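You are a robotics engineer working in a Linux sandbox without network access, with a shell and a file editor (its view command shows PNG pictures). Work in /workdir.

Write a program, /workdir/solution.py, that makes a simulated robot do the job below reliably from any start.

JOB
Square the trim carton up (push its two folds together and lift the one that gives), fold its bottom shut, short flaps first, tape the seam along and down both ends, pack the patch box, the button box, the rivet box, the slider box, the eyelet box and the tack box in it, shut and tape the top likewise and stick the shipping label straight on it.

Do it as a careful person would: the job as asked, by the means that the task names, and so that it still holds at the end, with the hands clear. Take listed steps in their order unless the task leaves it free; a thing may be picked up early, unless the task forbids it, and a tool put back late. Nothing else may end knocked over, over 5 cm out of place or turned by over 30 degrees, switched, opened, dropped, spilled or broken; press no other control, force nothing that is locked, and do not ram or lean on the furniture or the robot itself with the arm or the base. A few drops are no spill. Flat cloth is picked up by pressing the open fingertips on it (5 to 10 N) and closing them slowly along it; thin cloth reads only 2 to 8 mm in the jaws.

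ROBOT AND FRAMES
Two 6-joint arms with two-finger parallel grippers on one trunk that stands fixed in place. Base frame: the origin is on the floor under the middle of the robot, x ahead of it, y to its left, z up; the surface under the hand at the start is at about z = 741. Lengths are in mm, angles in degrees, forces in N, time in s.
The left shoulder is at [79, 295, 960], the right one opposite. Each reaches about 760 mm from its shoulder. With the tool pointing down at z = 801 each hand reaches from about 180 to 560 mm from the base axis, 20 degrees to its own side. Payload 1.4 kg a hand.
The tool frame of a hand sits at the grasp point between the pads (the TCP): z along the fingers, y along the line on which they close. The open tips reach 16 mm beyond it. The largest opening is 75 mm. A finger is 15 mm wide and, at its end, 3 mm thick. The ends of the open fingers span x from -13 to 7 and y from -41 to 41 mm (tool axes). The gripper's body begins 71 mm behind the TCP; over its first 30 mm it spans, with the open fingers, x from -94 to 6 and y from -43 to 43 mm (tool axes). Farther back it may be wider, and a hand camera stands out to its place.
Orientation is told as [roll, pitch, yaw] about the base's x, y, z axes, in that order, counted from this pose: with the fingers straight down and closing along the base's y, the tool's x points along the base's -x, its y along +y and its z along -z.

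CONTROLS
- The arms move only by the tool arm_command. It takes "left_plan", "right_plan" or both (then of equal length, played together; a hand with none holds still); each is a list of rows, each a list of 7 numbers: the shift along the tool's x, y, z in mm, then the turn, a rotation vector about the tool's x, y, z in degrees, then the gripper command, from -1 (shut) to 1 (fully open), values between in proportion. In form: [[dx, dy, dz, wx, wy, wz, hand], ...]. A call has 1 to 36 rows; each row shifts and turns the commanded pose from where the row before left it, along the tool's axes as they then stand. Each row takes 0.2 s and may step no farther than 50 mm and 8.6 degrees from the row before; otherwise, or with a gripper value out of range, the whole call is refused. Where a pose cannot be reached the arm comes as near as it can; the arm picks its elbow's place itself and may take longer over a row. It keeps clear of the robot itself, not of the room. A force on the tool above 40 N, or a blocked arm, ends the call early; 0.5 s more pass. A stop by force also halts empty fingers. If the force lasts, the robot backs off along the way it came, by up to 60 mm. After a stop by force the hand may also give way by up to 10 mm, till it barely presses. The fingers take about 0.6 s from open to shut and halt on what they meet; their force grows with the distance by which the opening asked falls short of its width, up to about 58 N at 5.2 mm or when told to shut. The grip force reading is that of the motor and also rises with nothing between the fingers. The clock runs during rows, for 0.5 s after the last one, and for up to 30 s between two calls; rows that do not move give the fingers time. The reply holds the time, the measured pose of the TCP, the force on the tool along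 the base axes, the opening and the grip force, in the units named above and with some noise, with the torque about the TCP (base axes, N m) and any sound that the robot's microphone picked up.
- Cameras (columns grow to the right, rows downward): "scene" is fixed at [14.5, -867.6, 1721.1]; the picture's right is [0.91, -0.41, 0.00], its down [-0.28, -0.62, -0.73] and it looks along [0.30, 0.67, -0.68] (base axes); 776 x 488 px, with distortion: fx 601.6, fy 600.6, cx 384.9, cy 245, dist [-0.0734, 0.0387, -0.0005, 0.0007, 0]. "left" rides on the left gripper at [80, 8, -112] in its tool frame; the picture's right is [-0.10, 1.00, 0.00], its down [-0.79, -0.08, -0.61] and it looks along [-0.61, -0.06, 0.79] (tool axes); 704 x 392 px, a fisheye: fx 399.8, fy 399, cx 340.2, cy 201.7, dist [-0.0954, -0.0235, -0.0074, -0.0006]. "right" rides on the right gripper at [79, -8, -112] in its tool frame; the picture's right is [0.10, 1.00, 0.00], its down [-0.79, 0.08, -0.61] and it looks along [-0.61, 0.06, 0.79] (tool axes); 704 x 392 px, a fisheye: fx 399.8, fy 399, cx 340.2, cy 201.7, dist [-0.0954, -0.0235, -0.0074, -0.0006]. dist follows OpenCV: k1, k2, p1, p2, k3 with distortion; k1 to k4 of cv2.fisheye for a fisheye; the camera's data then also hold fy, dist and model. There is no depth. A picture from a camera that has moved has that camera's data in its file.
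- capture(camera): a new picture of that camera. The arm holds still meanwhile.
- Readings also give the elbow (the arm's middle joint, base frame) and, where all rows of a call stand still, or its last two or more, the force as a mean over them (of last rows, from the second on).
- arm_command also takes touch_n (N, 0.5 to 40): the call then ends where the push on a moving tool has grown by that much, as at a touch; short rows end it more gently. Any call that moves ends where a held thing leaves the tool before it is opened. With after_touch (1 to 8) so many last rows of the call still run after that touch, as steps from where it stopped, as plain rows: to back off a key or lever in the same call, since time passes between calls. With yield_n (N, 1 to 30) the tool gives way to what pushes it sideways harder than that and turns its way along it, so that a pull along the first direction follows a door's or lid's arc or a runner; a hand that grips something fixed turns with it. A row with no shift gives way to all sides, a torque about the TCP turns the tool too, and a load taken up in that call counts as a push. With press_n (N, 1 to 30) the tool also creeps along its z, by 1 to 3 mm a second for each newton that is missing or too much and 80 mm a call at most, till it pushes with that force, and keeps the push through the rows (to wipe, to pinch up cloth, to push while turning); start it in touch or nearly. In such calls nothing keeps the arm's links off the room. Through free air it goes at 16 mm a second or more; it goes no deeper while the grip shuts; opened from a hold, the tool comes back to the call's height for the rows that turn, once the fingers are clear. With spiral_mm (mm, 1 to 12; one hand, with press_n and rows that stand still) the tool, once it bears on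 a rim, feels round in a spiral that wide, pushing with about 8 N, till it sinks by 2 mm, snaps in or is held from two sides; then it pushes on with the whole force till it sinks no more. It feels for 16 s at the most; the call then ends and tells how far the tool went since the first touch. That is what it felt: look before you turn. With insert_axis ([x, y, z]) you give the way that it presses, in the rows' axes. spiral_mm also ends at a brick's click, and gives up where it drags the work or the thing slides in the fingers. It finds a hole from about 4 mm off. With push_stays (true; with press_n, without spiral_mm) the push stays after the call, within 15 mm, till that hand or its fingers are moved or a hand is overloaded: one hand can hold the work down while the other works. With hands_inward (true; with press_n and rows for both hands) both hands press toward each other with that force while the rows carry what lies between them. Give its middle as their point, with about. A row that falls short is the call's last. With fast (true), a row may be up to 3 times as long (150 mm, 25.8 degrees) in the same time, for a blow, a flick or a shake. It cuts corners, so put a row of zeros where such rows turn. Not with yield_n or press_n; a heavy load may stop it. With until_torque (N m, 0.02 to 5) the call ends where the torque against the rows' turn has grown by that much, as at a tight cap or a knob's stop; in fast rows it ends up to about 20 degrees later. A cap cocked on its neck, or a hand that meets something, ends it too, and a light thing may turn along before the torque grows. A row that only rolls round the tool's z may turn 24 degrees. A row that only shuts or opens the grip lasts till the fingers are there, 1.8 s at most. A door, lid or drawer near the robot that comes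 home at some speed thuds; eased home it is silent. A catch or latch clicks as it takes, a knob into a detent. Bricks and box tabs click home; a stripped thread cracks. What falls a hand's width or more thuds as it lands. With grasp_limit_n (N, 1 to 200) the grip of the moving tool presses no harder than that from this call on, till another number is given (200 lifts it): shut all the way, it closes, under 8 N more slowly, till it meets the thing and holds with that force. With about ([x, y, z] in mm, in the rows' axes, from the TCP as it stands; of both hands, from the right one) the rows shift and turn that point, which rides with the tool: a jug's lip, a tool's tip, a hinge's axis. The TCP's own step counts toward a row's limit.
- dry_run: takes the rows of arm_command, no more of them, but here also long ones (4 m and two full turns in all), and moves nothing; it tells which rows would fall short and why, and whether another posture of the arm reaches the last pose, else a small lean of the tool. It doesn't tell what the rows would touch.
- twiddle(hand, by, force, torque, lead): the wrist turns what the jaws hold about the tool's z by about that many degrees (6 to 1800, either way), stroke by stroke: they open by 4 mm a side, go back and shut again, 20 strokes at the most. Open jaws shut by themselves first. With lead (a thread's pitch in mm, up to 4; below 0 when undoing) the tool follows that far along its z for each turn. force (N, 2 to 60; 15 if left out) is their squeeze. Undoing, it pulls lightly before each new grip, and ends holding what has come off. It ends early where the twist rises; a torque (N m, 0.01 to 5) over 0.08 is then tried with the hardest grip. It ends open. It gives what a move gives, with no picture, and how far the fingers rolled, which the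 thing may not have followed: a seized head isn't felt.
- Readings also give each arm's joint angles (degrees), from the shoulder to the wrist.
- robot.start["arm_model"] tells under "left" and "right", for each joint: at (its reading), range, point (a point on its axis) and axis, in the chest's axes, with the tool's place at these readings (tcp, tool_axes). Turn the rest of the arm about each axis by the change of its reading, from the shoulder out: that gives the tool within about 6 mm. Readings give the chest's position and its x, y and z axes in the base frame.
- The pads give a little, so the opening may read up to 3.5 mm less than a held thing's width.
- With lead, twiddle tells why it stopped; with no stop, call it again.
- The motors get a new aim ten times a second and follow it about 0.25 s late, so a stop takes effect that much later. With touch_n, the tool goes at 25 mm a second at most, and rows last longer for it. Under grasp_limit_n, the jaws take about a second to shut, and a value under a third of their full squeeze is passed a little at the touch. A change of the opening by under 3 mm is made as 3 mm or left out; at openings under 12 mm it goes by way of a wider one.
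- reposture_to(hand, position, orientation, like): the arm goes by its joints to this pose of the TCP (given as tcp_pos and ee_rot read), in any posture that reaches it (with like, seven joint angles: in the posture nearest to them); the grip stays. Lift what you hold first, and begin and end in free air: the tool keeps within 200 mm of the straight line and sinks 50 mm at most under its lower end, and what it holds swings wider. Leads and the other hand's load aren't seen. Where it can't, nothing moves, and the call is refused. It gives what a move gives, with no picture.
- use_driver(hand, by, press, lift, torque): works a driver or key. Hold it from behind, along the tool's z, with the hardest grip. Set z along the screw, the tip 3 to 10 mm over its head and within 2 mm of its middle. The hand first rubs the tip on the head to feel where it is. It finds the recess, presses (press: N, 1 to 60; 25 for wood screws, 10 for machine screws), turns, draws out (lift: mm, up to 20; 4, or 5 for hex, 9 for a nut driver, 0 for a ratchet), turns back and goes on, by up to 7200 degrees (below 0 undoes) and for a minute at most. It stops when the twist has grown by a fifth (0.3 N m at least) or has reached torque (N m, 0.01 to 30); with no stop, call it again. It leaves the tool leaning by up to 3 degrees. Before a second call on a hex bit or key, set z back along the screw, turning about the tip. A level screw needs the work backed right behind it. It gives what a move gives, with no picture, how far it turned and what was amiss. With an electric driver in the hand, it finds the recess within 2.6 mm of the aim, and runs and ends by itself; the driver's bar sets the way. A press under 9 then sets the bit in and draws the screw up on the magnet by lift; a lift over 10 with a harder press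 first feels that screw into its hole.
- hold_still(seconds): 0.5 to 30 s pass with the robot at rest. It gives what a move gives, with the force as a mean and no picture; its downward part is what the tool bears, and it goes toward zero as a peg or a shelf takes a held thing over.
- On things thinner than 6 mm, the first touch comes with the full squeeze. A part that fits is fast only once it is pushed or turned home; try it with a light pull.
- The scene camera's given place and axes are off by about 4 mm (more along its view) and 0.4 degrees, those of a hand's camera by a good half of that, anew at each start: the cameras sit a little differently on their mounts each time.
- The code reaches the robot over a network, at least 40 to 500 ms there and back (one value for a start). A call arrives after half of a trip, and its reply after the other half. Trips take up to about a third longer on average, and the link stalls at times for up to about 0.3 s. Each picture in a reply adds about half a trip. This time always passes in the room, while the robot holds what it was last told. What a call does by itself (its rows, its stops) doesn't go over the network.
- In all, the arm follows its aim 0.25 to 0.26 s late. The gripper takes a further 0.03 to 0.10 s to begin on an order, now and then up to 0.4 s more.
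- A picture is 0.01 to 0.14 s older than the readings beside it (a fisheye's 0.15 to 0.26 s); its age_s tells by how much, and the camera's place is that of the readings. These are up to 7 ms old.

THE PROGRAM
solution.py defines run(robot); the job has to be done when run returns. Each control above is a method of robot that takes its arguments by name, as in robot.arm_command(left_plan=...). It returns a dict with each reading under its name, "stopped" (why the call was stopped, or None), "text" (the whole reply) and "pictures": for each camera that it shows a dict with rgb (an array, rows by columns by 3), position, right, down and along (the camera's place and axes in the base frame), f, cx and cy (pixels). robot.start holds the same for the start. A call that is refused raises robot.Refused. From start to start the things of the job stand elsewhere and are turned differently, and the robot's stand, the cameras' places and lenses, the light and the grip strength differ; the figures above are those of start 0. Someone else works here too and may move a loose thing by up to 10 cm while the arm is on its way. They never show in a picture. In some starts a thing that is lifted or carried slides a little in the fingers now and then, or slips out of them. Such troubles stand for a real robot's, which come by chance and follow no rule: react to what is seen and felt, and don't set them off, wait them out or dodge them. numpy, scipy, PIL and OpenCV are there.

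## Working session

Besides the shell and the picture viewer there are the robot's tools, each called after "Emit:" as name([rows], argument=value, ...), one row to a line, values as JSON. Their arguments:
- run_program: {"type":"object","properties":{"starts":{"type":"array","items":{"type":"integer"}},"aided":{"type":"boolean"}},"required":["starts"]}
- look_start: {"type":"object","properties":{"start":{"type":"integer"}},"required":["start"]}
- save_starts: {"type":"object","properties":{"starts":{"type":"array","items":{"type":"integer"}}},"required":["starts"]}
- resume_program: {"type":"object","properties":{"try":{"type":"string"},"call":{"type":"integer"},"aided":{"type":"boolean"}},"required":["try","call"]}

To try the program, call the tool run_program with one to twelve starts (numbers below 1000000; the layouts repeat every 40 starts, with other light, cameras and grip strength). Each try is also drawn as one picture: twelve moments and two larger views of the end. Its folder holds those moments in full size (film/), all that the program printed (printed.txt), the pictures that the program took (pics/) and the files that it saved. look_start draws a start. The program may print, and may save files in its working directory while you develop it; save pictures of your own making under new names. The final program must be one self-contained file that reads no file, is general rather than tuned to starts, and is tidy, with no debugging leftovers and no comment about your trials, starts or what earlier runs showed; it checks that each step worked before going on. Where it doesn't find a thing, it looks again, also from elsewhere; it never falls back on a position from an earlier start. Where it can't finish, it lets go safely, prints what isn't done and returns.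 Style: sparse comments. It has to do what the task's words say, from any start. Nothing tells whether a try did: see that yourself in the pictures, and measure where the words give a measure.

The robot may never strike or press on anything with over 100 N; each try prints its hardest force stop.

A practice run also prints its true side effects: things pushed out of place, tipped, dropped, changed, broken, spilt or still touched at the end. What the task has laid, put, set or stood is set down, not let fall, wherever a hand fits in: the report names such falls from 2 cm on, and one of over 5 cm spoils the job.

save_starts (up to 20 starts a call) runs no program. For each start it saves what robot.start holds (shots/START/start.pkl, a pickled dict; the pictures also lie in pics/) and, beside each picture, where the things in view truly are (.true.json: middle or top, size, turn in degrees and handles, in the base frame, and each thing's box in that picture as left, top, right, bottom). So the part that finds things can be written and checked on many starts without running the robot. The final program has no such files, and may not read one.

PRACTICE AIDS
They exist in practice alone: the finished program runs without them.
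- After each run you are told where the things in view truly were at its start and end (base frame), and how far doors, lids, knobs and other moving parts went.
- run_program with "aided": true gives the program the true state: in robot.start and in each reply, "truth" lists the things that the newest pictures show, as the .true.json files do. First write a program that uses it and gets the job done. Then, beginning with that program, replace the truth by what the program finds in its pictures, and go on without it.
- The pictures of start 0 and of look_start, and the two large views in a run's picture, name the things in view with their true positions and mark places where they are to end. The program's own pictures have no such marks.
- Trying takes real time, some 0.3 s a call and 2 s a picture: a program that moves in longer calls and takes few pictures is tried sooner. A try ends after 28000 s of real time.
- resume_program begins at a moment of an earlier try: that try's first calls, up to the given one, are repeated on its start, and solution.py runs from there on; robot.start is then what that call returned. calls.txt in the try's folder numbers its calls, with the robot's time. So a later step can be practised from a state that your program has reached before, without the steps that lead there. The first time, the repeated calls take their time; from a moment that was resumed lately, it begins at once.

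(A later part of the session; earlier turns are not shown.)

Emit:
resume_program(try="runs/022_start7", call=49, aided=true)

```text
start 7: the program ran to its end; ended at 126 s after 37 calls; force stops 0; side effects: tc carton right bottom is still touched; picture: runs/026_start7/film.png
truly, at the start (base frame, mm): trim carton middle [406.0, -35.0, 743.0], turned -93.0 degrees; patch box middle [633.0, 15.0, 759.0], turned -124.0 degrees; trim carton inside top [361.0, -33.0, 829.0], turned -93.0 degrees; button box middle [359.0, 185.0, 757.0], turned 148.0 degrees; rivet box middle [633.0, 206.0, 755.0], turned -108.0 degrees; slider box middle [594.0, 301.0, 755.0], turned -48.0 degrees; eyelet box middle [635.0, -131.0, 754.0], turned 81.0 degrees; tack box middle [361.0, 346.0, 754.0], turned 72.0 degrees; shipping label middle [516.0, -414.0, 815.0], turned -85.0 degrees; trim carton front bottom flap middle [312.0, -30.0, 743.0], turned to 0.0 degrees (shut 90.0, open 0.0); trim carton left bottom flap middle [318.0, 5.0, 750.0], turned to 0.0 degrees (shut 90.0, open 0.0); trim carton left wall middle [408.0, 1.0, 750.0], turned to 2.0 degrees (shut 90.0, open 0.0); trim carton back bottom flap middle [305.0, -200.0, 753.0], turned to 0.0 degrees (shut 90.0, open 0.0); trim carton back wall middle [398.0, -204.0, 753.0], turned to 178.0 degrees (shut 90.0, open 0.0); trim carton right bottom flap middle [307.0, -235.0, 746.0], turned to -0.0 degrees (shut 90.0, open 0.0); trim carton right wall middle [397.0, -240.0, 746.0], turned to 2.0 degrees (shut 90.0, open 0.0)
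truly, at the end (base frame, mm): trim carton middle [321.0, -31.0, 877.0], turned -85.0 degrees; patch box middle [633.0, 15.0, 759.0], turned -124.0 degrees; trim carton inside top [408.0, -22.0, 922.0], turned -85.0 degrees; button box middle [358.0, 188.0, 757.0], turned 149.0 degrees; rivet box middle [633.0, 206.0, 755.0], turned -108.0 degrees; eyelet box middle [635.0, -131.0, 754.0], turned 81.0 degrees; tack box middle [361.0, 346.0, 754.0], turned 72.0 degrees; shipping label middle [516.0, -414.0, 815.0], turned -85.0 degrees; trim carton right bottom flap middle [418.0, -128.0, 963.0], turned to 25.3 degrees (shut 90.0, open 0.0); trim carton left bottom flap middle [399.0, 53.0, 917.0], turned to 100.1 degrees (shut 90.0, open 0.0); trim carton front bottom flap middle [322.0, -31.0, 971.0], turned to 0.5 degrees (shut 90.0, open 0.0); trim carton left wall middle [397.0, 96.0, 877.0], turned to 87.7 degrees (shut 90.0, open 0.0); trim carton back bottom flap middle [496.0, -20.0, 971.0], turned to -2.4 degrees (shut 90.0, open 0.0); trim carton right wall middle [420.0, -147.0, 877.0], turned to 87.7 degrees (shut 90.0, open 0.0); trim carton back wall middle [495.0, -21.0, 877.0], turned to 92.3 degrees (shut 90.0, open 0.0); trim carton left top flap middle [397.0, 96.0, 788.0], turned to -0.5 degrees (shut 90.0, open 0.0)
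truly, parts that move: trim carton front bottom flap turns from 90 (shut) to 0 (open) degrees: 0 at the start, 0 to 0.6 on the way, 0.5 at the end; trim carton left bottom flap turns from 90 (shut) to 0 (open) degrees: 0 at the start, 0 to 154.3 on the way, 100.1 at the end; trim carton left wall turns from 90 (shut) to 0 (open) degrees: 2 at the start, 2 to 90.9 on the way, 87.7 at the end; trim carton back bottom flap turns from 90 (shut) to 0 (open) degrees: 0 at the start, -26.9 to 4.2 on the way, -2.4 at the end; trim carton back wall turns from 90 (shut) to 0 (open) degrees: 178 at the start, 89.1 to 178 on the way, 92.3 at the end; trim carton right bottom flap turns from 90 (shut) to 0 (open) degrees: -0 at the start, -0 to 65.4 on the way, 25.3 at the end; trim carton right wall turns from 90 (shut) to 0 (open) degrees: 2 at the start, 2 to 90.9 on the way, 87.7 at the end; trim carton right top flap turns from 90 (shut) to 0 (open) degrees: 0 at the start, 0 to 0.1 on the way, 0.1 at the end
```

```bash
cd /workdir; ./last.sh
```

```text
/workdir/runs/026_start7
r #50 485,-65,1003 0,-45,90 e 1,-1,11 2,-1,0 F -6,-1,-3 w 2.7  
      C 403,-12,879 e1 8,100,-2 e3 -1,-1,-100 7 bbf=3 bw=99 lw=81 rw=81
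r #52 486,-39,1003 0,-45,90 e 0,-3,12 2,-1,0 F -4,-2,-1 w 2.7  
      C 402,2,880 e1 5,100,-2 e3 0,-2,-100 1 bbf=2 bw=92 lw=88 rw=88
r #54 486,-39,1003 0,-45,90 e 1,-2,10 1,-1,0 F -2,-1,0 w 37.4  
r #55 486,-69,1033 0,-55,90 e 1,-1,-2 0,0,0 F 8,2,2 w 37.4  
      C 401,2,877 e1 4,100,0 e3 0,0,-100 2 bbf=-2 bw=92 lw=88 rw=88
[400.73254214   2.31389512   0.        ] [ 0.0348995   0.99939083 -0.        ] 927.7035968764513 88.2
r #57 440,-200,1045 15,-50,60 e 4,1,1 0,-1,0 F 0,0,0 w 0.0  
l #58 395,192,1002 0,-25,-92 e 1,2,-2 0,1,-1 F 2,0,-1 w 0.0  
r #58 406,-188,1002 0,-25,88 e 1,-2,0 1,0,0 F 3,0,2 w 0.0  
l #59 393,140,1004 1,-25,-92 e -3,2,1 0,0,-1 F -1,1,-2 w 0.0  
r #59 406,-136,1002 0,-24,88 e -3,-4,4 0,0,0 F -4,-2,-3 w 0.0  
      C 401,2,877 e1 5,100,0 e3 0,0,-100 2 bbf=-2 bw=92 lw=88 rw=88
l #61 396,121,999 0,-26,-91 e -4,7,5 0,0,-1 F -3,3,-1 w 0.0  
r #61 412,-114,996 0,-26,88 e -3,-9,8 0,0,-1 F -4,-3,1 w 0.0  
      C 404,5,877 e1 3,100,0 e3 0,0,-100 2 bbf=-2 bw=92 lbf=5 lw=88 rbf=8 rw=88
l #63 396,98,989 0,-28,-91 e -3,19,3 3,0,0 F -3,6,0 w 0.0  
r #63 412,-90,986 0,-28,89 e -2,-22,5 -3,0,-2 F 3,-4,4 w 0.0  
      C 407,9,877 e1 -3,100,0 e3 0,0,-100 2 bbf=-2 bw=92 lbf=15 lw=88 rbf=16 rw=88
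l #65 395,69,981 0,-32,-92 e 0,27,1 5,-1,1 F -1,6,2 w 0.0  
r #65 412,-62,979 0,-32,90 e 1,-30,4 -5,-1,-3 F 0,-6,2 w 0.0  
      C 407,8,877 e1 -3,100,0 e3 0,0,-100 1 bbf=-2 bw=91 lbf=38 lw=89 rbf=38 rw=89
l #67 392,49,970 0,-35,-93 e -3,21,5 4,0,1 F 0,4,3 w 0.0  
r #67 409,-40,967 1,-35,90 e 4,-17,9 -2,-2,-2 F 0,-4,3 w 0.0  
      C 406,-8,877 e1 -12,99,0 e3 0,0,-100 1 bbf=-2 bw=89 lbf=49 lw=91 rbf=65 rw=91
l #69 394,44,952 0,-35,-93 e -1,2,18 -1,-2,-1 F 2,2,7 w 0.0  
r #69 407,-43,948 2,-33,89 e 1,-3,8 0,-1,0 F -2,-1,0 w 0.0  
      C 410,-29,877 e1 -12,99,0 e3 0,0,-100 1 bbf=-2 bw=89 lbf=55 lw=91 rbf=31 rw=91
l #71 392,56,924 -2,-31,-90 e 2,-14,28 -5,-3,-2 F -2,0,6 w 0.0  
r #71 410,-50,934 1,-32,87 e -1,1,6 0,0,0 F 2,1,0 w 0.0  
      C 410,-29,878 e1 -12,99,0 e3 0,0,-100 1 bbf=-2 bw=89 lbf=83 lw=91 rbf=31 rw=91
l #73 389,74,896 -3,-24,-88 e 4,-17,17 -5,-2,-2 F -3,0,2 w 0.0  
r #73 411,-56,919 1,-29,88 e 3,3,14 2,-2,0 F -1,0,4 w 0.0  
      C 408,-15,877 e1 -8,100,0 e3 0,0,-100 2 bbf=-2 bw=93 lbf=132 lw=87 rbf=29 rw=87
l #75 387,83,891 -3,-21,-89 e 6,-20,15 -5,-2,-2 F 1,-2,3 w 0.0  
r #75 408,-64,894 2,-25,87 e 10,19,31 5,-5,1 F 0,6,8 w 0.0  
      C 409,-14,877 e1 -8,100,0 e3 0,0,-100 2 bbf=-2 bw=93 lbf=142 lw=87 rbf=37 rw=87
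l #77 386,96,879 -2,-19,-89 e 9,-30,18 -7,-3,-3 F 1,-5,5 w 0.0  
r #77 400,-90,863 5,-19,85 e 20,52,48 11,-9,4 F -4,9,11 w 0.0  
      C 414,-17,878 e1 -9,100,0 e3 0,0,-100 1 bbf=-2 bw=91 lbf=154 lw=89 rbf=51 rw=89
l #79 382,106,876 -4,-17,-88 e 13,-39,20 -9,-5,-4 F 2,-8,6 w 0.0  
r #79 394,-114,855 8,-12,82 e 27,73,54 15,-11,6 F -5,13,13 w 0.0  
      C 415,-18,877 e1 -10,100,0 e3 0,0,-100 1 bbf=-2 bw=92 lbf=154 lw=88 rbf=51 rw=88
      C 415,-18,877 e1 -10,100,0 e3 0,0,-100 1 bbf=-2 bw=92 lbf=154 lw=88 rbf=51 rw=88
l #82 391,58,952 0,-32,-92 e -4,2,-6 1,1,-1 F -3,0,-2 w 0.0  
r #82 411,-54,952 0,-32,88 e -1,-1,-4 -1,0,0 F 0,0,0 w 0.0  
l #83 393,116,1009 0,-27,-92 e -4,0,-5 0,1,-1 F -1,0,-2 w 0.0  
r #83 409,-112,1009 0,-27,88 e -2,2,-1 0,0,0 F 4,2,2 w 0.0  
      C 408,-26,877 e1 -8,100,0 e3 0,0,-100 2 bbf=-2 bw=92 lbf=100 lw=88 rbf=25 rw=88
      C 408,-26,877 e1 -8,100,0 e3 0,0,-100 2 bbf=-2 bw=92 lbf=100 lw=88 rbf=25 rw=88
      C 408,-26,877 e1 -8,100,0 e3 0,0,-100 2 bbf=-2 bw=92 lbf=100 lw=88 rbf=25 rw=88
```

```bash
cd /workdir; cat >> bot0.py <<'EOF'
def fpose(c, u, half, Z, th, r, lam=0, lean=None):
    """u: outward direction of the flap's wall"""
    l = np.interp(th, [0, 90, 145], [25, 30, 20]) if lean is None else lean
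    R = axes(-EZ*cos(l) - u*sin(l), u)
    nrm = -u*cos(th) - EZ*sin(th)
    tp = V(np.interp(th,[0,50,80],[-13,-13,7]),0,16)
    P = c + u*(half-r*sin(th)) + EZ*(Z+r*cos(th)) - nrm*2
    return P + nrm*lam - R@tp, R, nrm
def fold(b, c, u, half, Z, path, each=None, lam=0):
    for th, r in path:
        b.go(**both(lambda s: (*fpose(c, u*s, half, Z, th, r, lam)[:2], -1)), step=10)
        L = []
        for s, side in ((1,"left"),(-1,"right")):
            p, R, nrm = fpose(c, u*s, half, Z, th, r, lam)
            L.append((p - b.pose(side)[0]) @ nrm)
        print("   th", th, "lam", round(lam), "lag", I(L))
        lam = float(np.clip(np.mean(L), 0, 50))
        if each: each(th)
    return lam
EOF
cat > t1.py <<'EOF'
def run(robot):
    b = mkbot(robot); assume(b,(401,2,877),rz(-2)@EY,-EZ)
    b.look()
    c,m,n,Z,g = walls(b)
    b.go(**both(lambda s: (*fpose(c,m*s,121,Z-3,0,50,-25)[:2],-1)))
    def each(th):
        assume(b,(401,2,877),rz(-2)@EY,-EZ,lb=th,rb=th); b.look()
    lam = fold(b,c,m,121,Z-3,[(10,50),(30,50),(45,50),(60,50),(80,48),(100,46),(120,48),(135,48),(147,48)],each)
    b.go(**both(lambda s: (*fpose(c,m*s,121,Z-3,110,48,0)[:2],-1)),step=10)
    b.go(**both(lambda s: (*fpose(c,m*s,121,Z-3,50,60,0)[:2],-1)),step=15)
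    b.go(**both(lambda s: (*fpose(c,m*s,121,Z-3,10,90,0)[:2],-1)))
    b.look(); b.look("left")
EOF
python3 mk.py t1.py runs/026_start7 58
```

```text
mock ok, 16 s
! #61 l:finger-lbf=1 r:finger-rbf=1
! #63 l:finger-lbf=-1 r:finger-rbf=-1
! #65 l:finger-lbf=5 r:finger-rbf=5
! #67 l:finger-lbf=9 r:finger-rbf=9
! #71 l:finger-lbf=12 r:finger-rbf=12
! #73 l:finger-lbf=7 r:finger-rbf=7
! #75 l:finger-lbf=5 r:finger-rbf=5
! #77 l:finger-lw=10 l:finger-lbf=2 r:finger-rw=10 r:finger-rbf=2
```

Emit:
resume_program(try="runs/026_start7", call=58, aided=true)

```text
start 7: the program ran to its end; ended at 115 s after 25 calls; force stops 0; side effects: none; picture: runs/027_start7/film.png
truly, at the start (base frame, mm): trim carton middle [406.0, -35.0, 743.0], turned -93.0 degrees; patch box middle [633.0, 15.0, 759.0], turned -124.0 degrees; trim carton inside top [361.0, -33.0, 829.0], turned -93.0 degrees; button box middle [359.0, 185.0, 757.0], turned 148.0 degrees; rivet box middle [633.0, 206.0, 755.0], turned -108.0 degrees; slider box middle [594.0, 301.0, 755.0], turned -48.0 degrees; eyelet box middle [635.0, -131.0, 754.0], turned 81.0 degrees; tack box middle [361.0, 346.0, 754.0], turned 72.0 degrees; shipping label middle [516.0, -414.0, 815.0], turned -85.0 degrees; trim carton front bottom flap middle [312.0, -30.0, 743.0], turned to 0.0 degrees (shut 90.0, open 0.0); trim carton left bottom flap middle [318.0, 5.0, 750.0], turned to 0.0 degrees (shut 90.0, open 0.0); trim carton left wall middle [408.0, 1.0, 750.0], turned to 2.0 degrees (shut 90.0, open 0.0); trim carton back bottom flap middle [305.0, -200.0, 753.0], turned to 0.0 degrees (shut 90.0, open 0.0); trim carton back wall middle [398.0, -204.0, 753.0], turned to 178.0 degrees (shut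 90.0, open 0.0); trim carton right bottom flap middle [307.0, -235.0, 746.0], turned to -0.0 degrees (shut 90.0, open 0.0); trim carton right wall middle [397.0, -240.0, 746.0], turned to 2.0 degrees (shut 90.0, open 0.0)
truly, at the end (base frame, mm): trim carton middle [312.0, 12.0, 877.0], turned -88.0 degrees; patch box middle [633.0, 15.0, 759.0], turned -124.0 degrees; trim carton inside top [398.0, 16.0, 922.0], turned -88.0 degrees; button box middle [358.0, 188.0, 757.0], turned 149.0 degrees; rivet box middle [633.0, 206.0, 755.0], turned -108.0 degrees; eyelet box middle [635.0, -131.0, 754.0], turned 81.0 degrees; tack box middle [361.0, 346.0, 754.0], turned 72.0 degrees; shipping label middle [516.0, -414.0, 815.0], turned -85.0 degrees; trim carton right bottom flap middle [404.0, -103.0, 966.0], turned to 14.4 degrees (shut 90.0, open 0.0); trim carton left bottom flap middle [393.0, 119.0, 966.0], turned to 13.9 degrees (shut 90.0, open 0.0); trim carton right wall middle [404.0, -114.0, 877.0], turned to 84.3 degrees (shut 90.0, open 0.0); trim carton left wall middle [394.0, 129.0, 877.0], turned to 84.3 degrees (shut 90.0, open 0.0); trim carton front bottom flap middle [312.0, 12.0, 971.0], turned to -0.0 degrees (shut 90.0, open 0.0); trim carton back bottom flap middle [487.0, 3.0, 971.0], turned to -2.4 degrees (shut 90.0, open 0.0); trim carton back wall middle [485.0, 3.0, 877.0], turned to 95.7 degrees (shut 90.0, open 0.0); trim carton right top flap middle [404.0, -114.0, 788.0], turned to 0.0 degrees (shut 90.0, open 0.0)
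truly, parts that move: trim carton front bottom flap turns from 90 (shut) to 0 (open) degrees: 0 at the start, 0 to 0.5 on the way, -0 at the end; trim carton left bottom flap turns from 90 (shut) to 0 (open) degrees: 0 at the start, 0 to 29.7 on the way, 13.9 at the end; trim carton left wall turns from 90 (shut) to 0 (open) degrees: 2 at the start, 2 to 88.2 on the way, 84.3 at the end; trim carton back bottom flap turns from 90 (shut) to 0 (open) degrees: 0 at the start, -2.4 to 4.2 on the way, -2.4 at the end; trim carton back wall turns from 90 (shut) to 0 (open) degrees: 178 at the start, 91.8 to 178 on the way, 95.7 at the end; trim carton right bottom flap turns from 90 (shut) to 0 (open) degrees: -0 at the start, -0 to 30.3 on the way, 14.4 at the end; trim carton right wall turns from 90 (shut) to 0 (open) degrees: 2 at the start, 2 to 88.2 on the way, 84.3 at the end; trim carton left top flap turns from 90 (shut) to 0 (open) degrees: -0.5 at the start, -0.5 to -0.5 on the way, -0.5 at the end
```

```bash
cd /workdir; ./last.sh
```

```text
/workdir/runs/027_start7
      C 401,3,877 e1 4,100,0 e3 0,0,-100 2 bbf=-2 lw=88 rw=88
l #60 406,169,984 0,-25,-92 e 0,1,6 0,-1,-1 F 1,0,3 w 0.0  
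r #60 395,-164,984 0,-25,88 e 0,-1,0 0,0,0 F 4,0,2 w 0.0  
l #61 405,135,983 0,-26,-92 e -4,4,1 0,0,-1 F -3,3,-2 w 0.0  
r #61 396,-130,983 0,-26,88 e -3,-6,3 0,0,0 F -3,-2,-1 w 0.0  
   th 10 lam 0 lag 4,7
      C 401,6,877 e1 5,100,0 e3 0,0,-100 3 bbf=-2 lbf=2 lw=87 rbf=3 rw=87
l #63 405,114,975 0,-27,-92 e -4,10,8 1,0,0 F -2,4,1 w 0.0  
r #63 397,-109,975 0,-27,88 e -2,-12,9 -1,-1,-1 F -1,-4,2 w 0.0  
   th 30 lam 5 lag 13,15
      C 402,5,877 e1 6,100,0 e3 0,0,-100 3 bbf=-2 bw=94 lbf=11 lw=86 rbf=13 rw=86
l #65 404,99,960 0,-27,-92 e 0,21,9 3,-1,1 F 2,6,4 w 0.0  
r #65 397,-94,960 0,-27,88 e -4,-26,8 -4,0,-2 F 0,-6,4 w 0.0  
   th 45 lam 14 lag 21,24
      C 402,6,877 e1 5,100,0 e3 0,0,-100 3 bbf=-2 bw=94 lbf=17 lw=86 rbf=18 rw=86
l #67 403,83,943 0,-28,-92 e 4,37,12 6,-2,2 F 3,9,7 w 0.0  
r #67 398,-78,943 0,-28,88 e -5,-43,10 -7,0,-4 F -2,-11,6 w 0.0  
   th 60 lam 22 lag 29,30
      C 402,6,877 e1 5,100,0 e3 0,0,-100 3 bbf=-2 lbf=22 lw=86 rbf=23 rw=86
l #69 403,73,923 0,-29,-92 e 6,49,24 8,-3,4 F 2,12,14 w 0.0  
r #69 398,-68,923 0,-29,88 e -5,-55,20 -10,1,-5 F 0,-12,14 w 0.0  
   th 80 lam 30 lag 32,29
      C 404,6,877 e1 5,100,0 e3 0,0,-100 3 bbf=-2 lbf=24 lw=86 rbf=26 rw=86
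l #71 404,84,906 0,-28,-92 e 16,39,37 6,-5,4 F 1,11,17 w 0.0  
r #71 398,-79,906 0,-28,88 e 5,-45,34 -7,-3,-5 F -1,-11,16 w 0.0  
   th 100 lam 30 lag 29,26
      C 415,6,877 e1 5,100,0 e3 0,0,-100 3 bbf=-2 lbf=24 lw=86 rbf=25 rw=86
l #73 404,95,896 0,-25,-92 e 21,30,42 3,-7,3 F 2,10,18 w 0.0  
r #73 397,-90,896 0,-25,88 e 11,-36,40 -4,-5,-5 F -2,-10,17 w 0.0  
   th 120 lam 27 lag 21,17
      C 421,6,876 e1 5,100,0 e3 0,0,-100 3 bbf=-2 lbf=26 lw=86 rbf=27 rw=86
l #75 404,101,896 0,-22,-92 e 22,23,42 1,-7,3 F -1,11,15 w 0.0  
r #75 397,-96,896 0,-22,88 e 13,-31,39 -3,-5,-4 F -4,-10,16 w 0.0  
   th 135 lam 19 lag 13,6
      C 422,6,876 e1 5,100,0 e3 0,0,-100 3 bbf=-2 lbf=28 lw=86 rbf=29 rw=86
l #77 404,102,898 0,-20,-92 e 22,21,41 1,-7,2 F 1,8,15 w 0.0  
r #77 397,-97,898 0,-20,88 e 14,-29,38 -3,-5,-4 F -4,-10,13 w 0.0  
   th 147 lam 9 lag 4,-4
      C 422,6,876 e1 5,100,0 e3 0,0,-100 3 bbf=-2 lbf=30 lw=86 rbf=30 rw=86
l #79 403,79,928 0,-26,-92 e 11,45,13 8,-4,2 F -1,11,7 w 0.0  
r #79 398,-73,928 0,-26,88 e 0,-52,11 -10,-1,-4 F -4,-12,5 w 0.0  
l #80 404,98,973 0,-28,-92 e -4,21,-7 5,0,1 F -2,3,-1 w 0.0  
r #80 397,-93,973 0,-28,88 e -3,-24,-8 -6,1,-2 F 0,-4,-2 w 0.0  
l #81 405,128,1023 0,-26,-92 e -4,3,4 0,0,-1 F -4,1,-2 w 0.0  
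r #81 396,-123,1023 0,-26,88 e 1,-3,-4 -1,0,0 F -2,0,-2 w 0.0  
      C 399,8,877 e1 -1,100,0 e3 0,0,-100 5 bbf=-2 bw=96 lbf=14 lw=84 rbf=14 rw=84
      C 399,8,877 e1 -1,100,0 e3 0,0,-100 5 bbf=-2 bw=96 lbf=14 lw=84 rbf=14 rw=84
```

```bash
cd /workdir; cat >> bot0.py <<'EOF'
def fold(b, c, u, half, Z, end, rad, each=None, dth=16):
    soft = V(4.2, 2.4)
    HS = (("left", u), ("right", -u))
    th, first = 0, True
    for k in range(24):
        tp = V(np.interp(th,[0,50,80],[-13,-13,7]),0,16)
        def dh(pose, w):
            P = pose[0] + pose[1] @ tp - c
            return V(half - P @ w, P[2] - Z)
        at = {s: dh(b.pose(s), w) for s, w in HS}
        lag = {s: dh(b.cmd[s], w) - at[s] for s, w in HS}
        d, h = (at["left"] + at["right"]) / 2
        th = max(0, math.degrees(math.atan2(d + 2*cos(th), h - 2*sin(th)))) if d > 0 else 0
        print("   th %.0f" % th, "at", I(at["left"]), I(at["right"]), "lag", I(lag["left"]), I(lag["right"]))
        if each: each(th)
        if th > end - 3: break
        nxt = min(th + dth, end + 2)
        tg = {}
        for s, w in HS:
            p, R, _ = fpose(c, w, half, Z, nxt, rad(nxt))
            a = nxt - th
            f = lag[s] / soft
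            f = V(f[0]*cos(a) + f[1]*sin(a), f[1]*cos(a) - f[0]*sin(a))
            f *= min(1, 16 / (np.linalg.norm(f) + 1e-9))
            x = f * soft
            tg[s] = (p - w*x[0] + EZ*x[1], R, -1)
        b.go(step=10, **tg)
EOF
cat > t1.py <<'EOF'
def run(robot):
    b = mkbot(robot); assume(b,(401,2,877),rz(-2)@EY,-EZ)
    b.look()
    c,m,n,Z,g = walls(b)
    b.go(**both(lambda s: (*fpose(c,m*s,121,Z-3,0,56,-10)[:2],-1)))
    def each(th):
        assume(b,(401,2,877),rz(-2)@EY,-EZ,lb=th,rb=th); b.look()
    b.quiet = True
    fold(b,c,m,121,Z-3,146,lambda t: np.interp(t,[0,50,90,146],[58,58,50,52]),each)
    b.quiet = False
    b.go(**both(lambda s: (*fpose(c,m*s,121,Z-3,110,48,0)[:2],-1)),step=10)
    b.go(**both(lambda s: (*fpose(c,m*s,121,Z-3,50,60,0)[:2],-1)),step=15)
    b.go(**both(lambda s: (*fpose(c,m*s,121,Z-3,10,90,0)[:2],-1)))
    b.look(); b.look("left")
EOF
python3 mk.py t1.py runs/026_start7 58 | head -3
```

```text
mock ok, 18 s
! #60 l:finger-lbf=11 r:finger-rbf=11
! #62 l:finger-lbf=0 r:finger-rbf=0
```

Emit:
resume_program(try="runs/026_start7", call=58, aided=true)

```text
start 7: the program ran to its end; ended at 119 s after 30 calls; force stops 0; side effects: none; picture: runs/028_start7/film.png
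truly, at the start (base frame, mm): trim carton middle [406.0, -35.0, 743.0], turned -93.0 degrees; patch box middle [633.0, 15.0, 759.0], turned -124.0 degrees; trim carton inside top [361.0, -33.0, 829.0], turned -93.0 degrees; button box middle [359.0, 185.0, 757.0], turned 148.0 degrees; rivet box middle [633.0, 206.0, 755.0], turned -108.0 degrees; slider box middle [594.0, 301.0, 755.0], turned -48.0 degrees; eyelet box middle [635.0, -131.0, 754.0], turned 81.0 degrees; tack box middle [361.0, 346.0, 754.0], turned 72.0 degrees; shipping label middle [516.0, -414.0, 815.0], turned -85.0 degrees; trim carton front bottom flap middle [312.0, -30.0, 743.0], turned to 0.0 degrees (shut 90.0, open 0.0); trim carton left bottom flap middle [318.0, 5.0, 750.0], turned to 0.0 degrees (shut 90.0, open 0.0); trim carton left wall middle [408.0, 1.0, 750.0], turned to 2.0 degrees (shut 90.0, open 0.0); trim carton back bottom flap middle [305.0, -200.0, 753.0], turned to 0.0 degrees (shut 90.0, open 0.0); trim carton back wall middle [398.0, -204.0, 753.0], turned to 178.0 degrees (shut 90.0, open 0.0); trim carton right bottom flap middle [307.0, -235.0, 746.0], turned to -0.0 degrees (shut 90.0, open 0.0); trim carton right wall middle [397.0, -240.0, 746.0], turned to 2.0 degrees (shut 90.0, open 0.0)
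truly, at the end (base frame, mm): trim carton middle [314.0, -76.0, 877.0], turned -88.0 degrees; patch box middle [633.0, 15.0, 759.0], turned -124.0 degrees; trim carton inside top [400.0, -72.0, 922.0], turned -88.0 degrees; button box middle [358.0, 188.0, 757.0], turned 149.0 degrees; rivet box middle [633.0, 206.0, 755.0], turned -108.0 degrees; eyelet box middle [635.0, -131.0, 754.0], turned 81.0 degrees; tack box middle [361.0, 346.0, 754.0], turned 72.0 degrees; shipping label middle [516.0, -414.0, 815.0], turned -85.0 degrees; trim carton right bottom flap middle [406.0, -175.0, 960.0], turned to 34.0 degrees (shut 90.0, open 0.0); trim carton front bottom flap middle [314.0, -76.0, 971.0], turned to 0.5 degrees (shut 90.0, open 0.0); trim carton left bottom flap middle [396.0, 39.0, 967.0], turned to 8.0 degrees (shut 90.0, open 0.0); trim carton back bottom flap middle [489.0, -78.0, 971.0], turned to -2.4 degrees (shut 90.0, open 0.0); trim carton right wall middle [406.0, -199.0, 877.0], turned to 86.8 degrees (shut 90.0, open 0.0); trim carton left wall middle [396.0, 45.0, 877.0], turned to 86.8 degrees (shut 90.0, open 0.0); trim carton back wall middle [487.0, -78.0, 877.0], turned to 93.2 degrees (shut 90.0, open 0.0); trim carton right top flap middle [405.0, -199.0, 788.0], turned to 0.1 degrees (shut 90.0, open 0.0)
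truly, parts that move: trim carton front bottom flap turns from 90 (shut) to 0 (open) degrees: 0 at the start, 0 to 0.5 on the way, 0.5 at the end; trim carton left bottom flap turns from 90 (shut) to 0 (open) degrees: 0 at the start, 0 to 20.5 on the way, 8 at the end; trim carton left wall turns from 90 (shut) to 0 (open) degrees: 2 at the start, 2 to 88.2 on the way, 86.8 at the end; trim carton back bottom flap turns from 90 (shut) to 0 (open) degrees: 0 at the start, -2.4 to 0 on the way, -2.4 at the end; trim carton back wall turns from 90 (shut) to 0 (open) degrees: 178 at the start, 91.9 to 178 on the way, 93.2 at the end; trim carton right bottom flap turns from 90 (shut) to 0 (open) degrees: -0 at the start, -0 to 74.2 on the way, 34 at the end; trim carton right wall turns from 90 (shut) to 0 (open) degrees: 2 at the start, 2 to 88.2 on the way, 86.8 at the end; trim carton left top flap turns from 90 (shut) to 0 (open) degrees: -0.5 at the start, -0.5 to -0.5 on the way, -0.5 at the end
```

```bash
cd /workdir; ./last.sh
```

```text
/workdir/runs/028_start7
      C 401,3,877 e1 4,100,0 e3 0,0,-100 2 bbf=-2 lw=88 rw=88
l #60 406,154,990 0,-25,-92 e -4,2,2 0,0,-1 F -3,0,0 w 0.0  
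r #60 395,-149,990 0,-25,88 e 0,-2,1 0,0,0 F 4,0,2 w 0.0  
   th 0 at -14,58 -14,58 lag 2,-2 2,-2
      C 401,3,877 e1 4,100,0 e3 0,0,-100 2 bbf=-2 lw=88 rw=88
   th 9 at 8,56 6,58 lag 7,-2 9,-3
      C 401,6,877 e1 6,100,0 e3 0,0,-100 2 bbf=-2 bw=92 lbf=5 lw=88 rbf=5 rw=88
   th 20 at 18,55 18,56 lag 11,-5 11,-7
      C 401,6,877 e1 6,100,0 e3 0,0,-100 2 bbf=-2 bw=92 lbf=10 lw=88 rbf=13 rw=88
   th 26 at 24,49 20,47 lag 16,-8 20,-7
      C 402,6,877 e1 6,100,0 e3 0,0,-100 2 bbf=-2 bw=92 lbf=15 lw=88 rbf=16 rw=88
   th 32 at 24,41 20,38 lag 25,-7 33,-4
      C 401,7,877 e1 6,100,0 e3 0,0,-100 2 bbf=-2 bw=92 lbf=18 lw=88 rbf=20 rw=88
   th 42 at 25,34 28,31 lag 38,-5 43,0
      C 401,7,877 e1 6,100,0 e3 0,0,-100 2 bbf=-2 bw=92 lbf=20 lw=88 rbf=35 rw=88
   th 67 at 56,25 67,30 lag 29,-1 26,-2
      C 399,-63,877 e1 -3,100,0 e3 0,0,-100 2 bbf=-2 bw=93 lbf=8 lw=87 rbf=34 rw=87
   th 84 at 80,10 81,11 lag 6,-4 1,-5
      C 400,-74,877 e1 -2,100,0 e3 0,0,-100 2 bbf=-2 bw=93 lbf=11 lw=87 rbf=34
   th 103 at 56,-9 49,-12 lag -2,-3 0,0
      C 401,-74,877 e1 -2,100,0 e3 0,0,-100 2 bbf=-2 bw=93 lbf=11 lw=87 rbf=34 rw=87
   th 109 at 50,-13 44,-15 lag -8,-12 1,-8
      C 401,-74,877 e1 -2,100,0 e3 0,0,-100 2 bbf=-2 bw=93 lbf=12 lw=87 rbf=34 rw=87
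   th 132 at 32,-32 40,-28 lag -3,-6 0,-7
      C 401,-76,877 e1 -2,100,0 e3 0,0,-100 3 bbf=-2 bw=93 lbf=8 lw=87 rbf=34 rw=87
   th 152 at 23,-43 27,-42 lag 0,-5 -1,-8
      C 401,-76,877 e1 -2,100,0 e3 0,0,-100 3 bbf=-2 bw=93 lbf=8 lw=87 rbf=34 rw=87
l #84 403,79,928 0,-26,-92 e -3,5,-7 1,1,-1 F 0,0,-1 w 0.0  
r #84 398,-73,928 0,-26,88 e -2,-2,-3 -1,0,0 F 4,1,0 w 0.0  
l #85 404,98,973 0,-28,-92 e -4,1,-6 1,1,-1 F 0,-2,-2 w 0.0  
r #85 397,-93,973 0,-28,88 e -1,-1,-4 -1,0,0 F 1,0,-1 w 0.0  
l #86 405,128,1023 0,-26,-92 e -3,-1,0 0,0,-1 F -5,1,-3 w 0.0  
r #86 396,-123,1023 0,-26,88 e 0,0,-5 0,1,0 F -2,0,-2 w 0.0  
      C 401,-77,877 e1 -2,100,0 e3 0,0,-100 3 bbf=-2 bw=93 lbf=8 lw=87 rbf=34 rw=87
      C 401,-77,877 e1 -2,100,0 e3 0,0,-100 2 bbf=-2 bw=93 lbf=8 lw=87 rbf=34 rw=87
```

```bash
cd /workdir; cat > fitk.py <<'EOF'
from dev import *
import sys
D=[]
for r in sys.argv[1:]:
    prev=None
    for l in open(r+'/state.txt'):
        d=json.loads(l)
        if not d['cmd']: continue
        L=d['last']
        for s in SIDES:
            if s+'_joint angles' not in L: continue
            q=np.array(L[s+'_joint angles'])[Kin.J]; k=KIN[s]
            key=tuple(q)
            pm,Rm=np.array(L[s+'_tcp_pos']),rpy(*L[s+'_ee_rot'])
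            qm=k.ik(pm,Rm,q)[0]
            qc=k.ik(np.array(d['cmd'][s][0]),np.array(d['cmd'][s][1]),q)[0]
            p,R,J=k.jac(qm)
            tau=J.T@np.r_[np.array(L[s+'_force']),np.array(L[s+'_torque'])*1000]/1000
            D.append(np.r_[np.radians(qm-qc),tau,qm-q])
D=np.unique(np.array(D).round(5),axis=0); print(len(D))
np.set_printoptions(precision=2)
for j in range(6):
    x,y=D[:,j],D[:,6+j]; A=np.c_[x,x*0+1]; k=np.linalg.lstsq(A,y,rcond=None)[0]
    print(j,k,'res %.2f'%np.std(y-A@k),'range deg',np.degrees([x.min(),x.max()]),'qdiff',D[:,12+j].mean().round(2),D[:,12+j].std().round(2))
EOF
python3 fitk.py runs/024_start7 runs/025_start7 runs/026_start7 runs/027_start7 runs/028_start7
```

```text
190
0 [72.1  0.1] res 0.45 range deg [-3.2   3.95] qdiff -0.0 0.04
1 [63.32  0.27] res 0.88 range deg [-5.45  1.41] qdiff -0.02 0.05
2 [64.75 -0.33] res 0.87 range deg [-3.53  2.17] qdiff 0.04 0.06
3 [8.87 0.01] res 0.63 range deg [-9.01  9.99] qdiff -0.03 0.06
4 [ 9.76 -0.  ] res 0.16 range deg [-7.37  9.23] qdiff -0.0 0.05
5 [3.36 0.03] res 0.10 range deg [-3.96  0.78] qdiff 0.0 0.05
```

```bash
cd /workdir; cat >> bot0.py <<'EOF'
KQ = V(80, 80, 80, 10, 10, 10) * 1000
FRIC = V(0.6, 1.0, 1.0, 0.25, 0.15, 0.15) * 1000
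def lever(b, s, q, pt):
    p, R, J = b.kin[s].jac(q)
    return J[:3] + np.cross(J[3:].T, R @ pt).T
def force(b, s, pt):
    q = b.q(s); k = b.kin[s]
    tau = KQ * np.radians(k.ik(*b.cmd[s], q)[0] - k.ik(*b.pose(s), q)[0])
    return np.linalg.lstsq(lever(b, s, q, pt).T / FRIC[:, None], tau / FRIC, rcond=None)[0]
def bend(b, s, pose, F, pt):
    k = b.kin[s]
    q, e = k.ik(pose[0], pose[1], b.q(s))
    if e > 1: print("! bend", s, I(pose[0]), I(to_rpy(pose[1])), I(q))
    q2 = np.clip(q + np.degrees(lever(b, s, q, pt).T @ F / KQ), k.lim[:, 0] + 1, k.lim[:, 1] - 1)
    return (*k.chain(q2)[:2], *pose[2:])
def fold(b, c, u, half, Z, path, each=None):
    """path: (d, h, lean, x of the fingertip corner, flap angle)"""
    HS = (("left", u), ("right", -u))
    F = {s: np.zeros(3) for s in SIDES}; th0 = 0
    for d, h, l, x, th in path:
        tp = V(x, 0, 16)
        for k in range(3):
            tg = {}
            for s, w in HS:
                R = axes(-EZ*cos(l) - w*sin(l), w)
                f = turn(np.cross(w, EZ), th - th0 if th > 40 else 0) @ F[s]
                f *= min(1, 16 / (np.linalg.norm(f) + 1e-9))
                tg[s] = bend(b, s, (c + w*(half-d) + EZ*(Z+h) - R@tp, R, -1), f, tp)
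            th0 = th
            b.go(step=8, **tg)
            at = {}
            for s, w in HS:
                p, R = b.pose(s); P = p + R@tp - c
                at[s] = V(half - P@w, P[2] - Z)
                f = force(b, s, tp); n = np.cross(w, EZ); F[s] = f - n*(f@n)
            print("   #%d"%b.r.n, d, h, "at", I(at["left"]), I(at["right"]), "F", I(F["left"]), I(F["right"]))
            if each: each(th)
            if np.linalg.norm((at["left"]+at["right"])/2 - (d,h)) < 9: break
EOF
cat > t1.py <<'EOF'
def run(robot):
    b = mkbot(robot); assume(b,(401,2,877),rz(-2)@EY,-EZ)
    b.look()
    c,m,n,Z,g = walls(b)
    def each(th):
        assume(b,(401,2,877),rz(-2)@EY,-EZ,lb=th,rb=th); b.look()
    b.quiet = True
    fold(b,c,m,121,Z-3,[(-20,72,18,-13,0),(5,68,18,-13,8),(20,60,18,-13,18),(34,52,18,-13,30),(46,40,22,-13,45),(50,22,28,-3,62),(45,0,30,7,88),(45,-22,27,7,112),(38,-37,23,7,132),(30,-45,20,7,146)],each)
    b.quiet = False
    b.go(**both(lambda s: (*fpose(c,m*s,121,Z-3,110,48,0)[:2],-1)),step=10)
    b.go(**both(lambda s: (*fpose(c,m*s,121,Z-3,50,60,0)[:2],-1)),step=15)
    b.go(**both(lambda s: (*fpose(c,m*s,121,Z-3,10,90,0)[:2],-1)))
    b.look(); b.look("left")
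EOF
python3 mk.py t1.py runs/026_start7 58 | head -30
```

```text
mock ok, 19 s
! #64 l:finger-lbf=4 r:finger-rbf=4
! #66 l:finger-lbf=2 r:finger-rbf=2
! #68 l:finger-lbf=3 r:finger-rbf=3
! #70 l:finger-lbf=0 r:finger-rbf=0
! #72 l:finger-lbf=6 r:finger-rbf=6
! #74 l:finger-lbf=1 r:finger-rbf=1
! #76 l:finger-lbf=-2 r:finger-rbf=-2
! #78 l:finger-lbf=-2 r:finger-rbf=-2 l:finger-lw=10 r:finger-rw=10
! #80 l:finger-lbf=11 r:finger-rbf=11
```

Emit:
resume_program(try="runs/026_start7", call=58, aided=true)

```text
start 7: the program ran to its end; ended at 126 s after 34 calls; force stops 0; side effects: none; picture: runs/029_start7/film.png
truly, at the start (base frame, mm): trim carton middle [406.0, -35.0, 743.0], turned -93.0 degrees; patch box middle [633.0, 15.0, 759.0], turned -124.0 degrees; trim carton inside top [361.0, -33.0, 829.0], turned -93.0 degrees; button box middle [359.0, 185.0, 757.0], turned 148.0 degrees; rivet box middle [633.0, 206.0, 755.0], turned -108.0 degrees; slider box middle [594.0, 301.0, 755.0], turned -48.0 degrees; eyelet box middle [635.0, -131.0, 754.0], turned 81.0 degrees; tack box middle [361.0, 346.0, 754.0], turned 72.0 degrees; shipping label middle [516.0, -414.0, 815.0], turned -85.0 degrees; trim carton front bottom flap middle [312.0, -30.0, 743.0], turned to 0.0 degrees (shut 90.0, open 0.0); trim carton left bottom flap middle [318.0, 5.0, 750.0], turned to 0.0 degrees (shut 90.0, open 0.0); trim carton left wall middle [408.0, 1.0, 750.0], turned to 2.0 degrees (shut 90.0, open 0.0); trim carton back bottom flap middle [305.0, -200.0, 753.0], turned to 0.0 degrees (shut 90.0, open 0.0); trim carton back wall middle [398.0, -204.0, 753.0], turned to 178.0 degrees (shut 90.0, open 0.0); trim carton right bottom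 flap middle [307.0, -235.0, 746.0], turned to -0.0 degrees (shut 90.0, open 0.0); trim carton right wall middle [397.0, -240.0, 746.0], turned to 2.0 degrees (shut 90.0, open 0.0)
truly, at the end (base frame, mm): trim carton middle [325.0, -78.0, 877.0], turned -85.0 degrees; patch box middle [633.0, 15.0, 759.0], turned -124.0 degrees; trim carton inside top [411.0, -71.0, 922.0], turned -85.0 degrees; button box middle [358.0, 188.0, 757.0], turned 149.0 degrees; rivet box middle [633.0, 206.0, 755.0], turned -108.0 degrees; eyelet box middle [635.0, -131.0, 754.0], turned 81.0 degrees; tack box middle [361.0, 346.0, 754.0], turned 72.0 degrees; shipping label middle [516.0, -414.0, 815.0], turned -85.0 degrees; trim carton right bottom flap middle [420.0, -174.0, 962.0], turned to 30.3 degrees (shut 90.0, open 0.0); trim carton front bottom flap middle [325.0, -78.0, 971.0], turned to 0.5 degrees (shut 90.0, open 0.0); trim carton left bottom flap middle [402.0, 38.0, 966.0], turned to 12.5 degrees (shut 90.0, open 0.0); trim carton back bottom flap middle [500.0, -71.0, 971.0], turned to -2.4 degrees (shut 90.0, open 0.0); trim carton right wall middle [421.0, -196.0, 877.0], turned to 87.4 degrees (shut 90.0, open 0.0); trim carton left wall middle [402.0, 47.0, 877.0], turned to 87.4 degrees (shut 90.0, open 0.0); trim carton back wall middle [498.0, -71.0, 877.0], turned to 92.6 degrees (shut 90.0, open 0.0); trim carton right top flap middle [421.0, -196.0, 788.0], turned to 0.1 degrees (shut 90.0, open 0.0)
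truly, parts that move: trim carton front bottom flap turns from 90 (shut) to 0 (open) degrees: 0 at the start, 0 to 0.5 on the way, 0.5 at the end; trim carton left bottom flap turns from 90 (shut) to 0 (open) degrees: 0 at the start, 0 to 28.8 on the way, 12.5 at the end; trim carton left wall turns from 90 (shut) to 0 (open) degrees: 2 at the start, 2 to 88.2 on the way, 87.4 at the end; trim carton back bottom flap turns from 90 (shut) to 0 (open) degrees: 0 at the start, -2.4 to 0 on the way, -2.4 at the end; trim carton back wall turns from 90 (shut) to 0 (open) degrees: 178 at the start, 91.8 to 178 on the way, 92.6 at the end; trim carton right bottom flap turns from 90 (shut) to 0 (open) degrees: -0 at the start, -0 to 44 on the way, 30.3 at the end; trim carton right wall turns from 90 (shut) to 0 (open) degrees: 2 at the start, 2 to 88.2 on the way, 87.4 at the end; trim carton left top flap turns from 90 (shut) to 0 (open) degrees: -0.5 at the start, -0.5 to -0.5 on the way, -0.5 at the end
```

```bash
cd /workdir; ./last.sh
```

```text
/workdir/runs/029_start7
      C 401,3,877 e1 4,100,0 e3 0,0,-100 2 bbf=-2 lw=88 rw=88
   #60 -20 72 at -21,74 -23,75 F 0,0,-1 0,0,-2
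      C 401,2,877 e1 4,100,0 e3 0,0,-100 2 bbf=-2 bw=92 lw=88 rw=88
   #62 5 68 at 3,67 -1,68 F 0,0,-1 0,1,-3
      C 401,4,877 e1 5,100,0 e3 0,0,-100 2 bbf=-2 bw=92 lw=88 rbf=2 rw=88
   #64 20 60 at 14,66 13,67 F 0,-1,-4 0,2,-6
      C 402,5,877 e1 5,100,0 e3 0,0,-100 3 bbf=-2 bw=93 lbf=7 lw=87 rbf=10 rw=87
   #66 20 60 at 17,63 17,64 F 0,-2,-6 0,3,-8
      C 402,5,877 e1 5,100,0 e3 0,0,-100 3 bbf=-2 bw=93 lbf=9 lw=87 rbf=14 rw=87
   #68 34 52 at 32,54 25,44 F 0,-2,-7 0,4,-6
      C 402,5,877 e1 5,100,0 e3 0,0,-100 3 bbf=-2 bw=93 lbf=22 lw=87 rbf=24 rw=87
   #70 46 40 at 22,24 20,27 F 0,-3,-3 0,6,-4
      C 402,7,877 e1 5,100,0 e3 0,0,-100 3 bbf=-2 bw=93 lbf=26 lw=87 rbf=26 rw=87
   #72 46 40 at 25,29 24,30 F 0,-6,-1 0,9,-3
      C 402,7,877 e1 5,100,0 e3 0,0,-100 3 bbf=-2 bw=93 lbf=25 lw=87 rbf=29 rw=87
   #74 46 40 at 27,33 36,32 F 0,-9,0 0,10,-1
      C 405,10,877 e1 2,100,0 e3 0,0,-100 2 bbf=-2 bw=93 lbf=29 lw=88 rbf=44 rw=87
   #76 50 22 at 90,26 89,26 F 0,0,1 0,1,0
      C 411,-72,877 e1 -7,100,0 e3 0,0,-100 2 bbf=-2 bw=92 lbf=12 lw=88 rbf=30
   #78 50 22 at 55,22 58,23 F 0,1,1 0,-1,1
      C 411,-72,877 e1 -7,100,0 e3 0,0,-100 2 bbf=-2 bw=92 lbf=12 lw=88 rbf=30 rw=88
   #80 45 0 at 46,3 45,3 F 0,0,1 0,0,0
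      C 411,-72,877 e1 -7,100,0 e3 0,0,-100 2 bbf=-2 bw=92 lbf=12 lw=88 rbf=30 rw=88
   #82 45 -22 at 47,-14 44,-14 F 0,0,-2 0,1,-3
      C 411,-72,877 e1 -7,100,0 e3 0,0,-100 2 bbf=-2 bw=92 lbf=12 lw=88 rbf=30 rw=88
   #84 38 -37 at 32,-38 33,-38 F 0,0,-3 0,0,-3
      C 411,-72,877 e1 -7,100,0 e3 0,0,-100 2 bbf=-2 bw=92 lbf=12 lw=88 rbf=30 rw=88
   #86 30 -45 at 25,-46 25,-47 F 0,0,-3 0,0,-3
      C 411,-72,877 e1 -7,100,0 e3 0,0,-100 2 bbf=-2 bw=92 lbf=12 lw=88 rbf=30 rw=88
l #88 403,79,928 0,-26,-92 e -4,3,-7 1,1,-1 F -3,2,-1 w 0.0  
r #88 398,-73,928 0,-26,88 e 0,-2,-5 -1,0,0 F -1,-1,-2 w 0.0  
l #89 404,98,973 0,-28,-92 e -4,0,-7 1,1,-1 F -1,1,-1 w 0.0  
r #89 397,-93,973 0,-28,88 e 0,-1,-5 -1,0,0 F 2,3,0 w 0.0  
l #90 405,128,1023 0,-26,-92 e -4,-3,-2 0,0,-1 F -3,0,-2 w 0.0  
r #90 396,-123,1023 0,-26,88 e -1,0,-5 0,1,0 F -2,1,-2 w 0.0  
      C 412,-74,877 e1 -7,100,0 e3 0,0,-100 2 bbf=-2 bw=93 lbf=12 lw=87 rbf=30 rw=87
      C 412,-75,877 e1 -7,100,0 e3 0,0,-100 2 bbf=-2 bw=93 lbf=12 lw=87 rbf=30 rw=87
```

```bash
cd /workdir; cat >> bot0.py <<'EOF'
def wedge_R(w, beta, tilt):
    """slope of the fingers at beta from the vertical as seen along the hinge; tilt leans the wrist along the hinge"""
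    t = np.cross(w, EZ)
    s = -w*sin(beta) + EZ*cos(beta)
    up = w*cos(beta) + EZ*sin(beta)
    R0 = axes(-(EZ*cos(45-beta) + w*sin(45-beta)), w)
    return turn(s, tilt) @ R0 if False else turn(w, tilt) @ R0
def wedge(b, s, c, w, half, Z, path, each=None):
    """path: d, h, lean, tilt, corner x, H, V"""
    for d, h, l, tilt, x, H, Vv in path:
        tp = V(x, 0, 16)
        R = turn(w, tilt) @ axes(-EZ*cos(l) - w*sin(l), w)
        tg = bend(b, s, (c + w*(half-d) + EZ*(Z+h) - R@tp, R, -1), -w*H - EZ*Vv, tp)
        b.go(step=8, **{s: tg})
        p, R = b.pose(s); P = p + R@tp - c; f = force(b, s, tp)
        print("   #%d"%b.r.n, d, h, "at", I(V(half - P@w, P[2] - Z)), "H,V", I(V(-f@w, -f[2])))
        if each: each(d, h)
EOF
cat > t1.py <<'EOF'
def run(robot):
    b = mkbot(robot); assume(b,(401,2,877),rz(-2)@EY,-EZ)
    b.look()
    b.quiet = True
    fl = {}
    for s, sg in (("left",1),("right",-1)):
        c,m,n,Z,g = walls(b)
        def each(d,h):
            fl[s[0]+"b"] = max(0,math.degrees(math.atan2(d,h)))+15*(h>30); assume(b,(401,2,877),rz(-2)@EY,-EZ,**fl); b.look()
        t = -sg
        wedge(b,s,c,m*sg,121,Z-3,[(-32,85,-5,t*40,-13,0,0),(-28,64,-5,t*38,-13,0,7),(-10,62,-5,t*36,-13,1,9),(10,56,-5,t*34,-13,1,9),(28,46,-5,t*30,-13,1,8),(44,32,-5,t*24,-13,1,7),(52,15,5,t*15,-5,1,7),(52,0,15,t*8,7,0,7),(52,-18,20,0,7,0,7),(50,10,20,0,7,0,0),(20,80,25,t*10,-13,0,0),(-60,80,25,t*10,-13,0,0)],each)
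    b.look("left")
EOF
python3 mk.py t1.py runs/026_start7 58 | head -30
```

```text
mock ok, 44 s
! #62 l:finger-lbf=-2 l:body-fbf=0
! #64 l:finger-lbf=-2 l:body-fbf=-2
! #66 l:finger-lbf=-2 l:body-fbf=-2
! #68 l:finger-lbf=-2 l:body-fbf=2
! #70 l:finger-lbf=-2 l:body-fbf=-2
! #72 l:finger-lbf=-2 l:body-fbf=0
! #74 l:finger-lbf=-2
! #76 l:finger-lbf=-2
! #78 l:finger-lbf=6
! #86 r:finger-rbf=-2 r:body-fbf=1
! #88 r:finger-rbf=-2 r:body-fbf=-1
! #90 r:finger-rbf=-2 r:body-fbf=0
! #92 r:finger-rbf=-2 r:body-fbf=2
! #94 r:finger-rbf=-2 r:body-fbf=-2
! #96 r:finger-rbf=-2 r:body-fbf=1
! #98 r:finger-rbf=-2
! #100 r:finger-rbf=-2
! #102 r:finger-rbf=6
```

```bash
cd /workdir; sed -i 's/wedge(b,s,c,m\*sg,121/wedge(b,s,c+n*28,m*sg,121/' t1.py; python3 mk.py t1.py runs/026_start7 58 | grep -v "^! #.. [lr]:finger-[lr]bf=[-0-9]*$"
```

```text
mock ok, 44 s
! #62 l:finger-lbf=-2 l:body-fbf=5
! #64 l:finger-lbf=-2 l:body-fbf=2
! #66 l:finger-lbf=-2 l:body-fbf=3
! #68 l:finger-lbf=-2 l:body-fbf=8
! #86 r:finger-rbf=-2 r:body-fbf=7
! #88 r:finger-rbf=-2 r:body-fbf=4
! #90 r:finger-rbf=-2 r:body-fbf=5
! #92 r:finger-rbf=-2 r:body-fbf=10
! #100 r:finger-rbf=-2
! #102 r:finger-rbf=5
```

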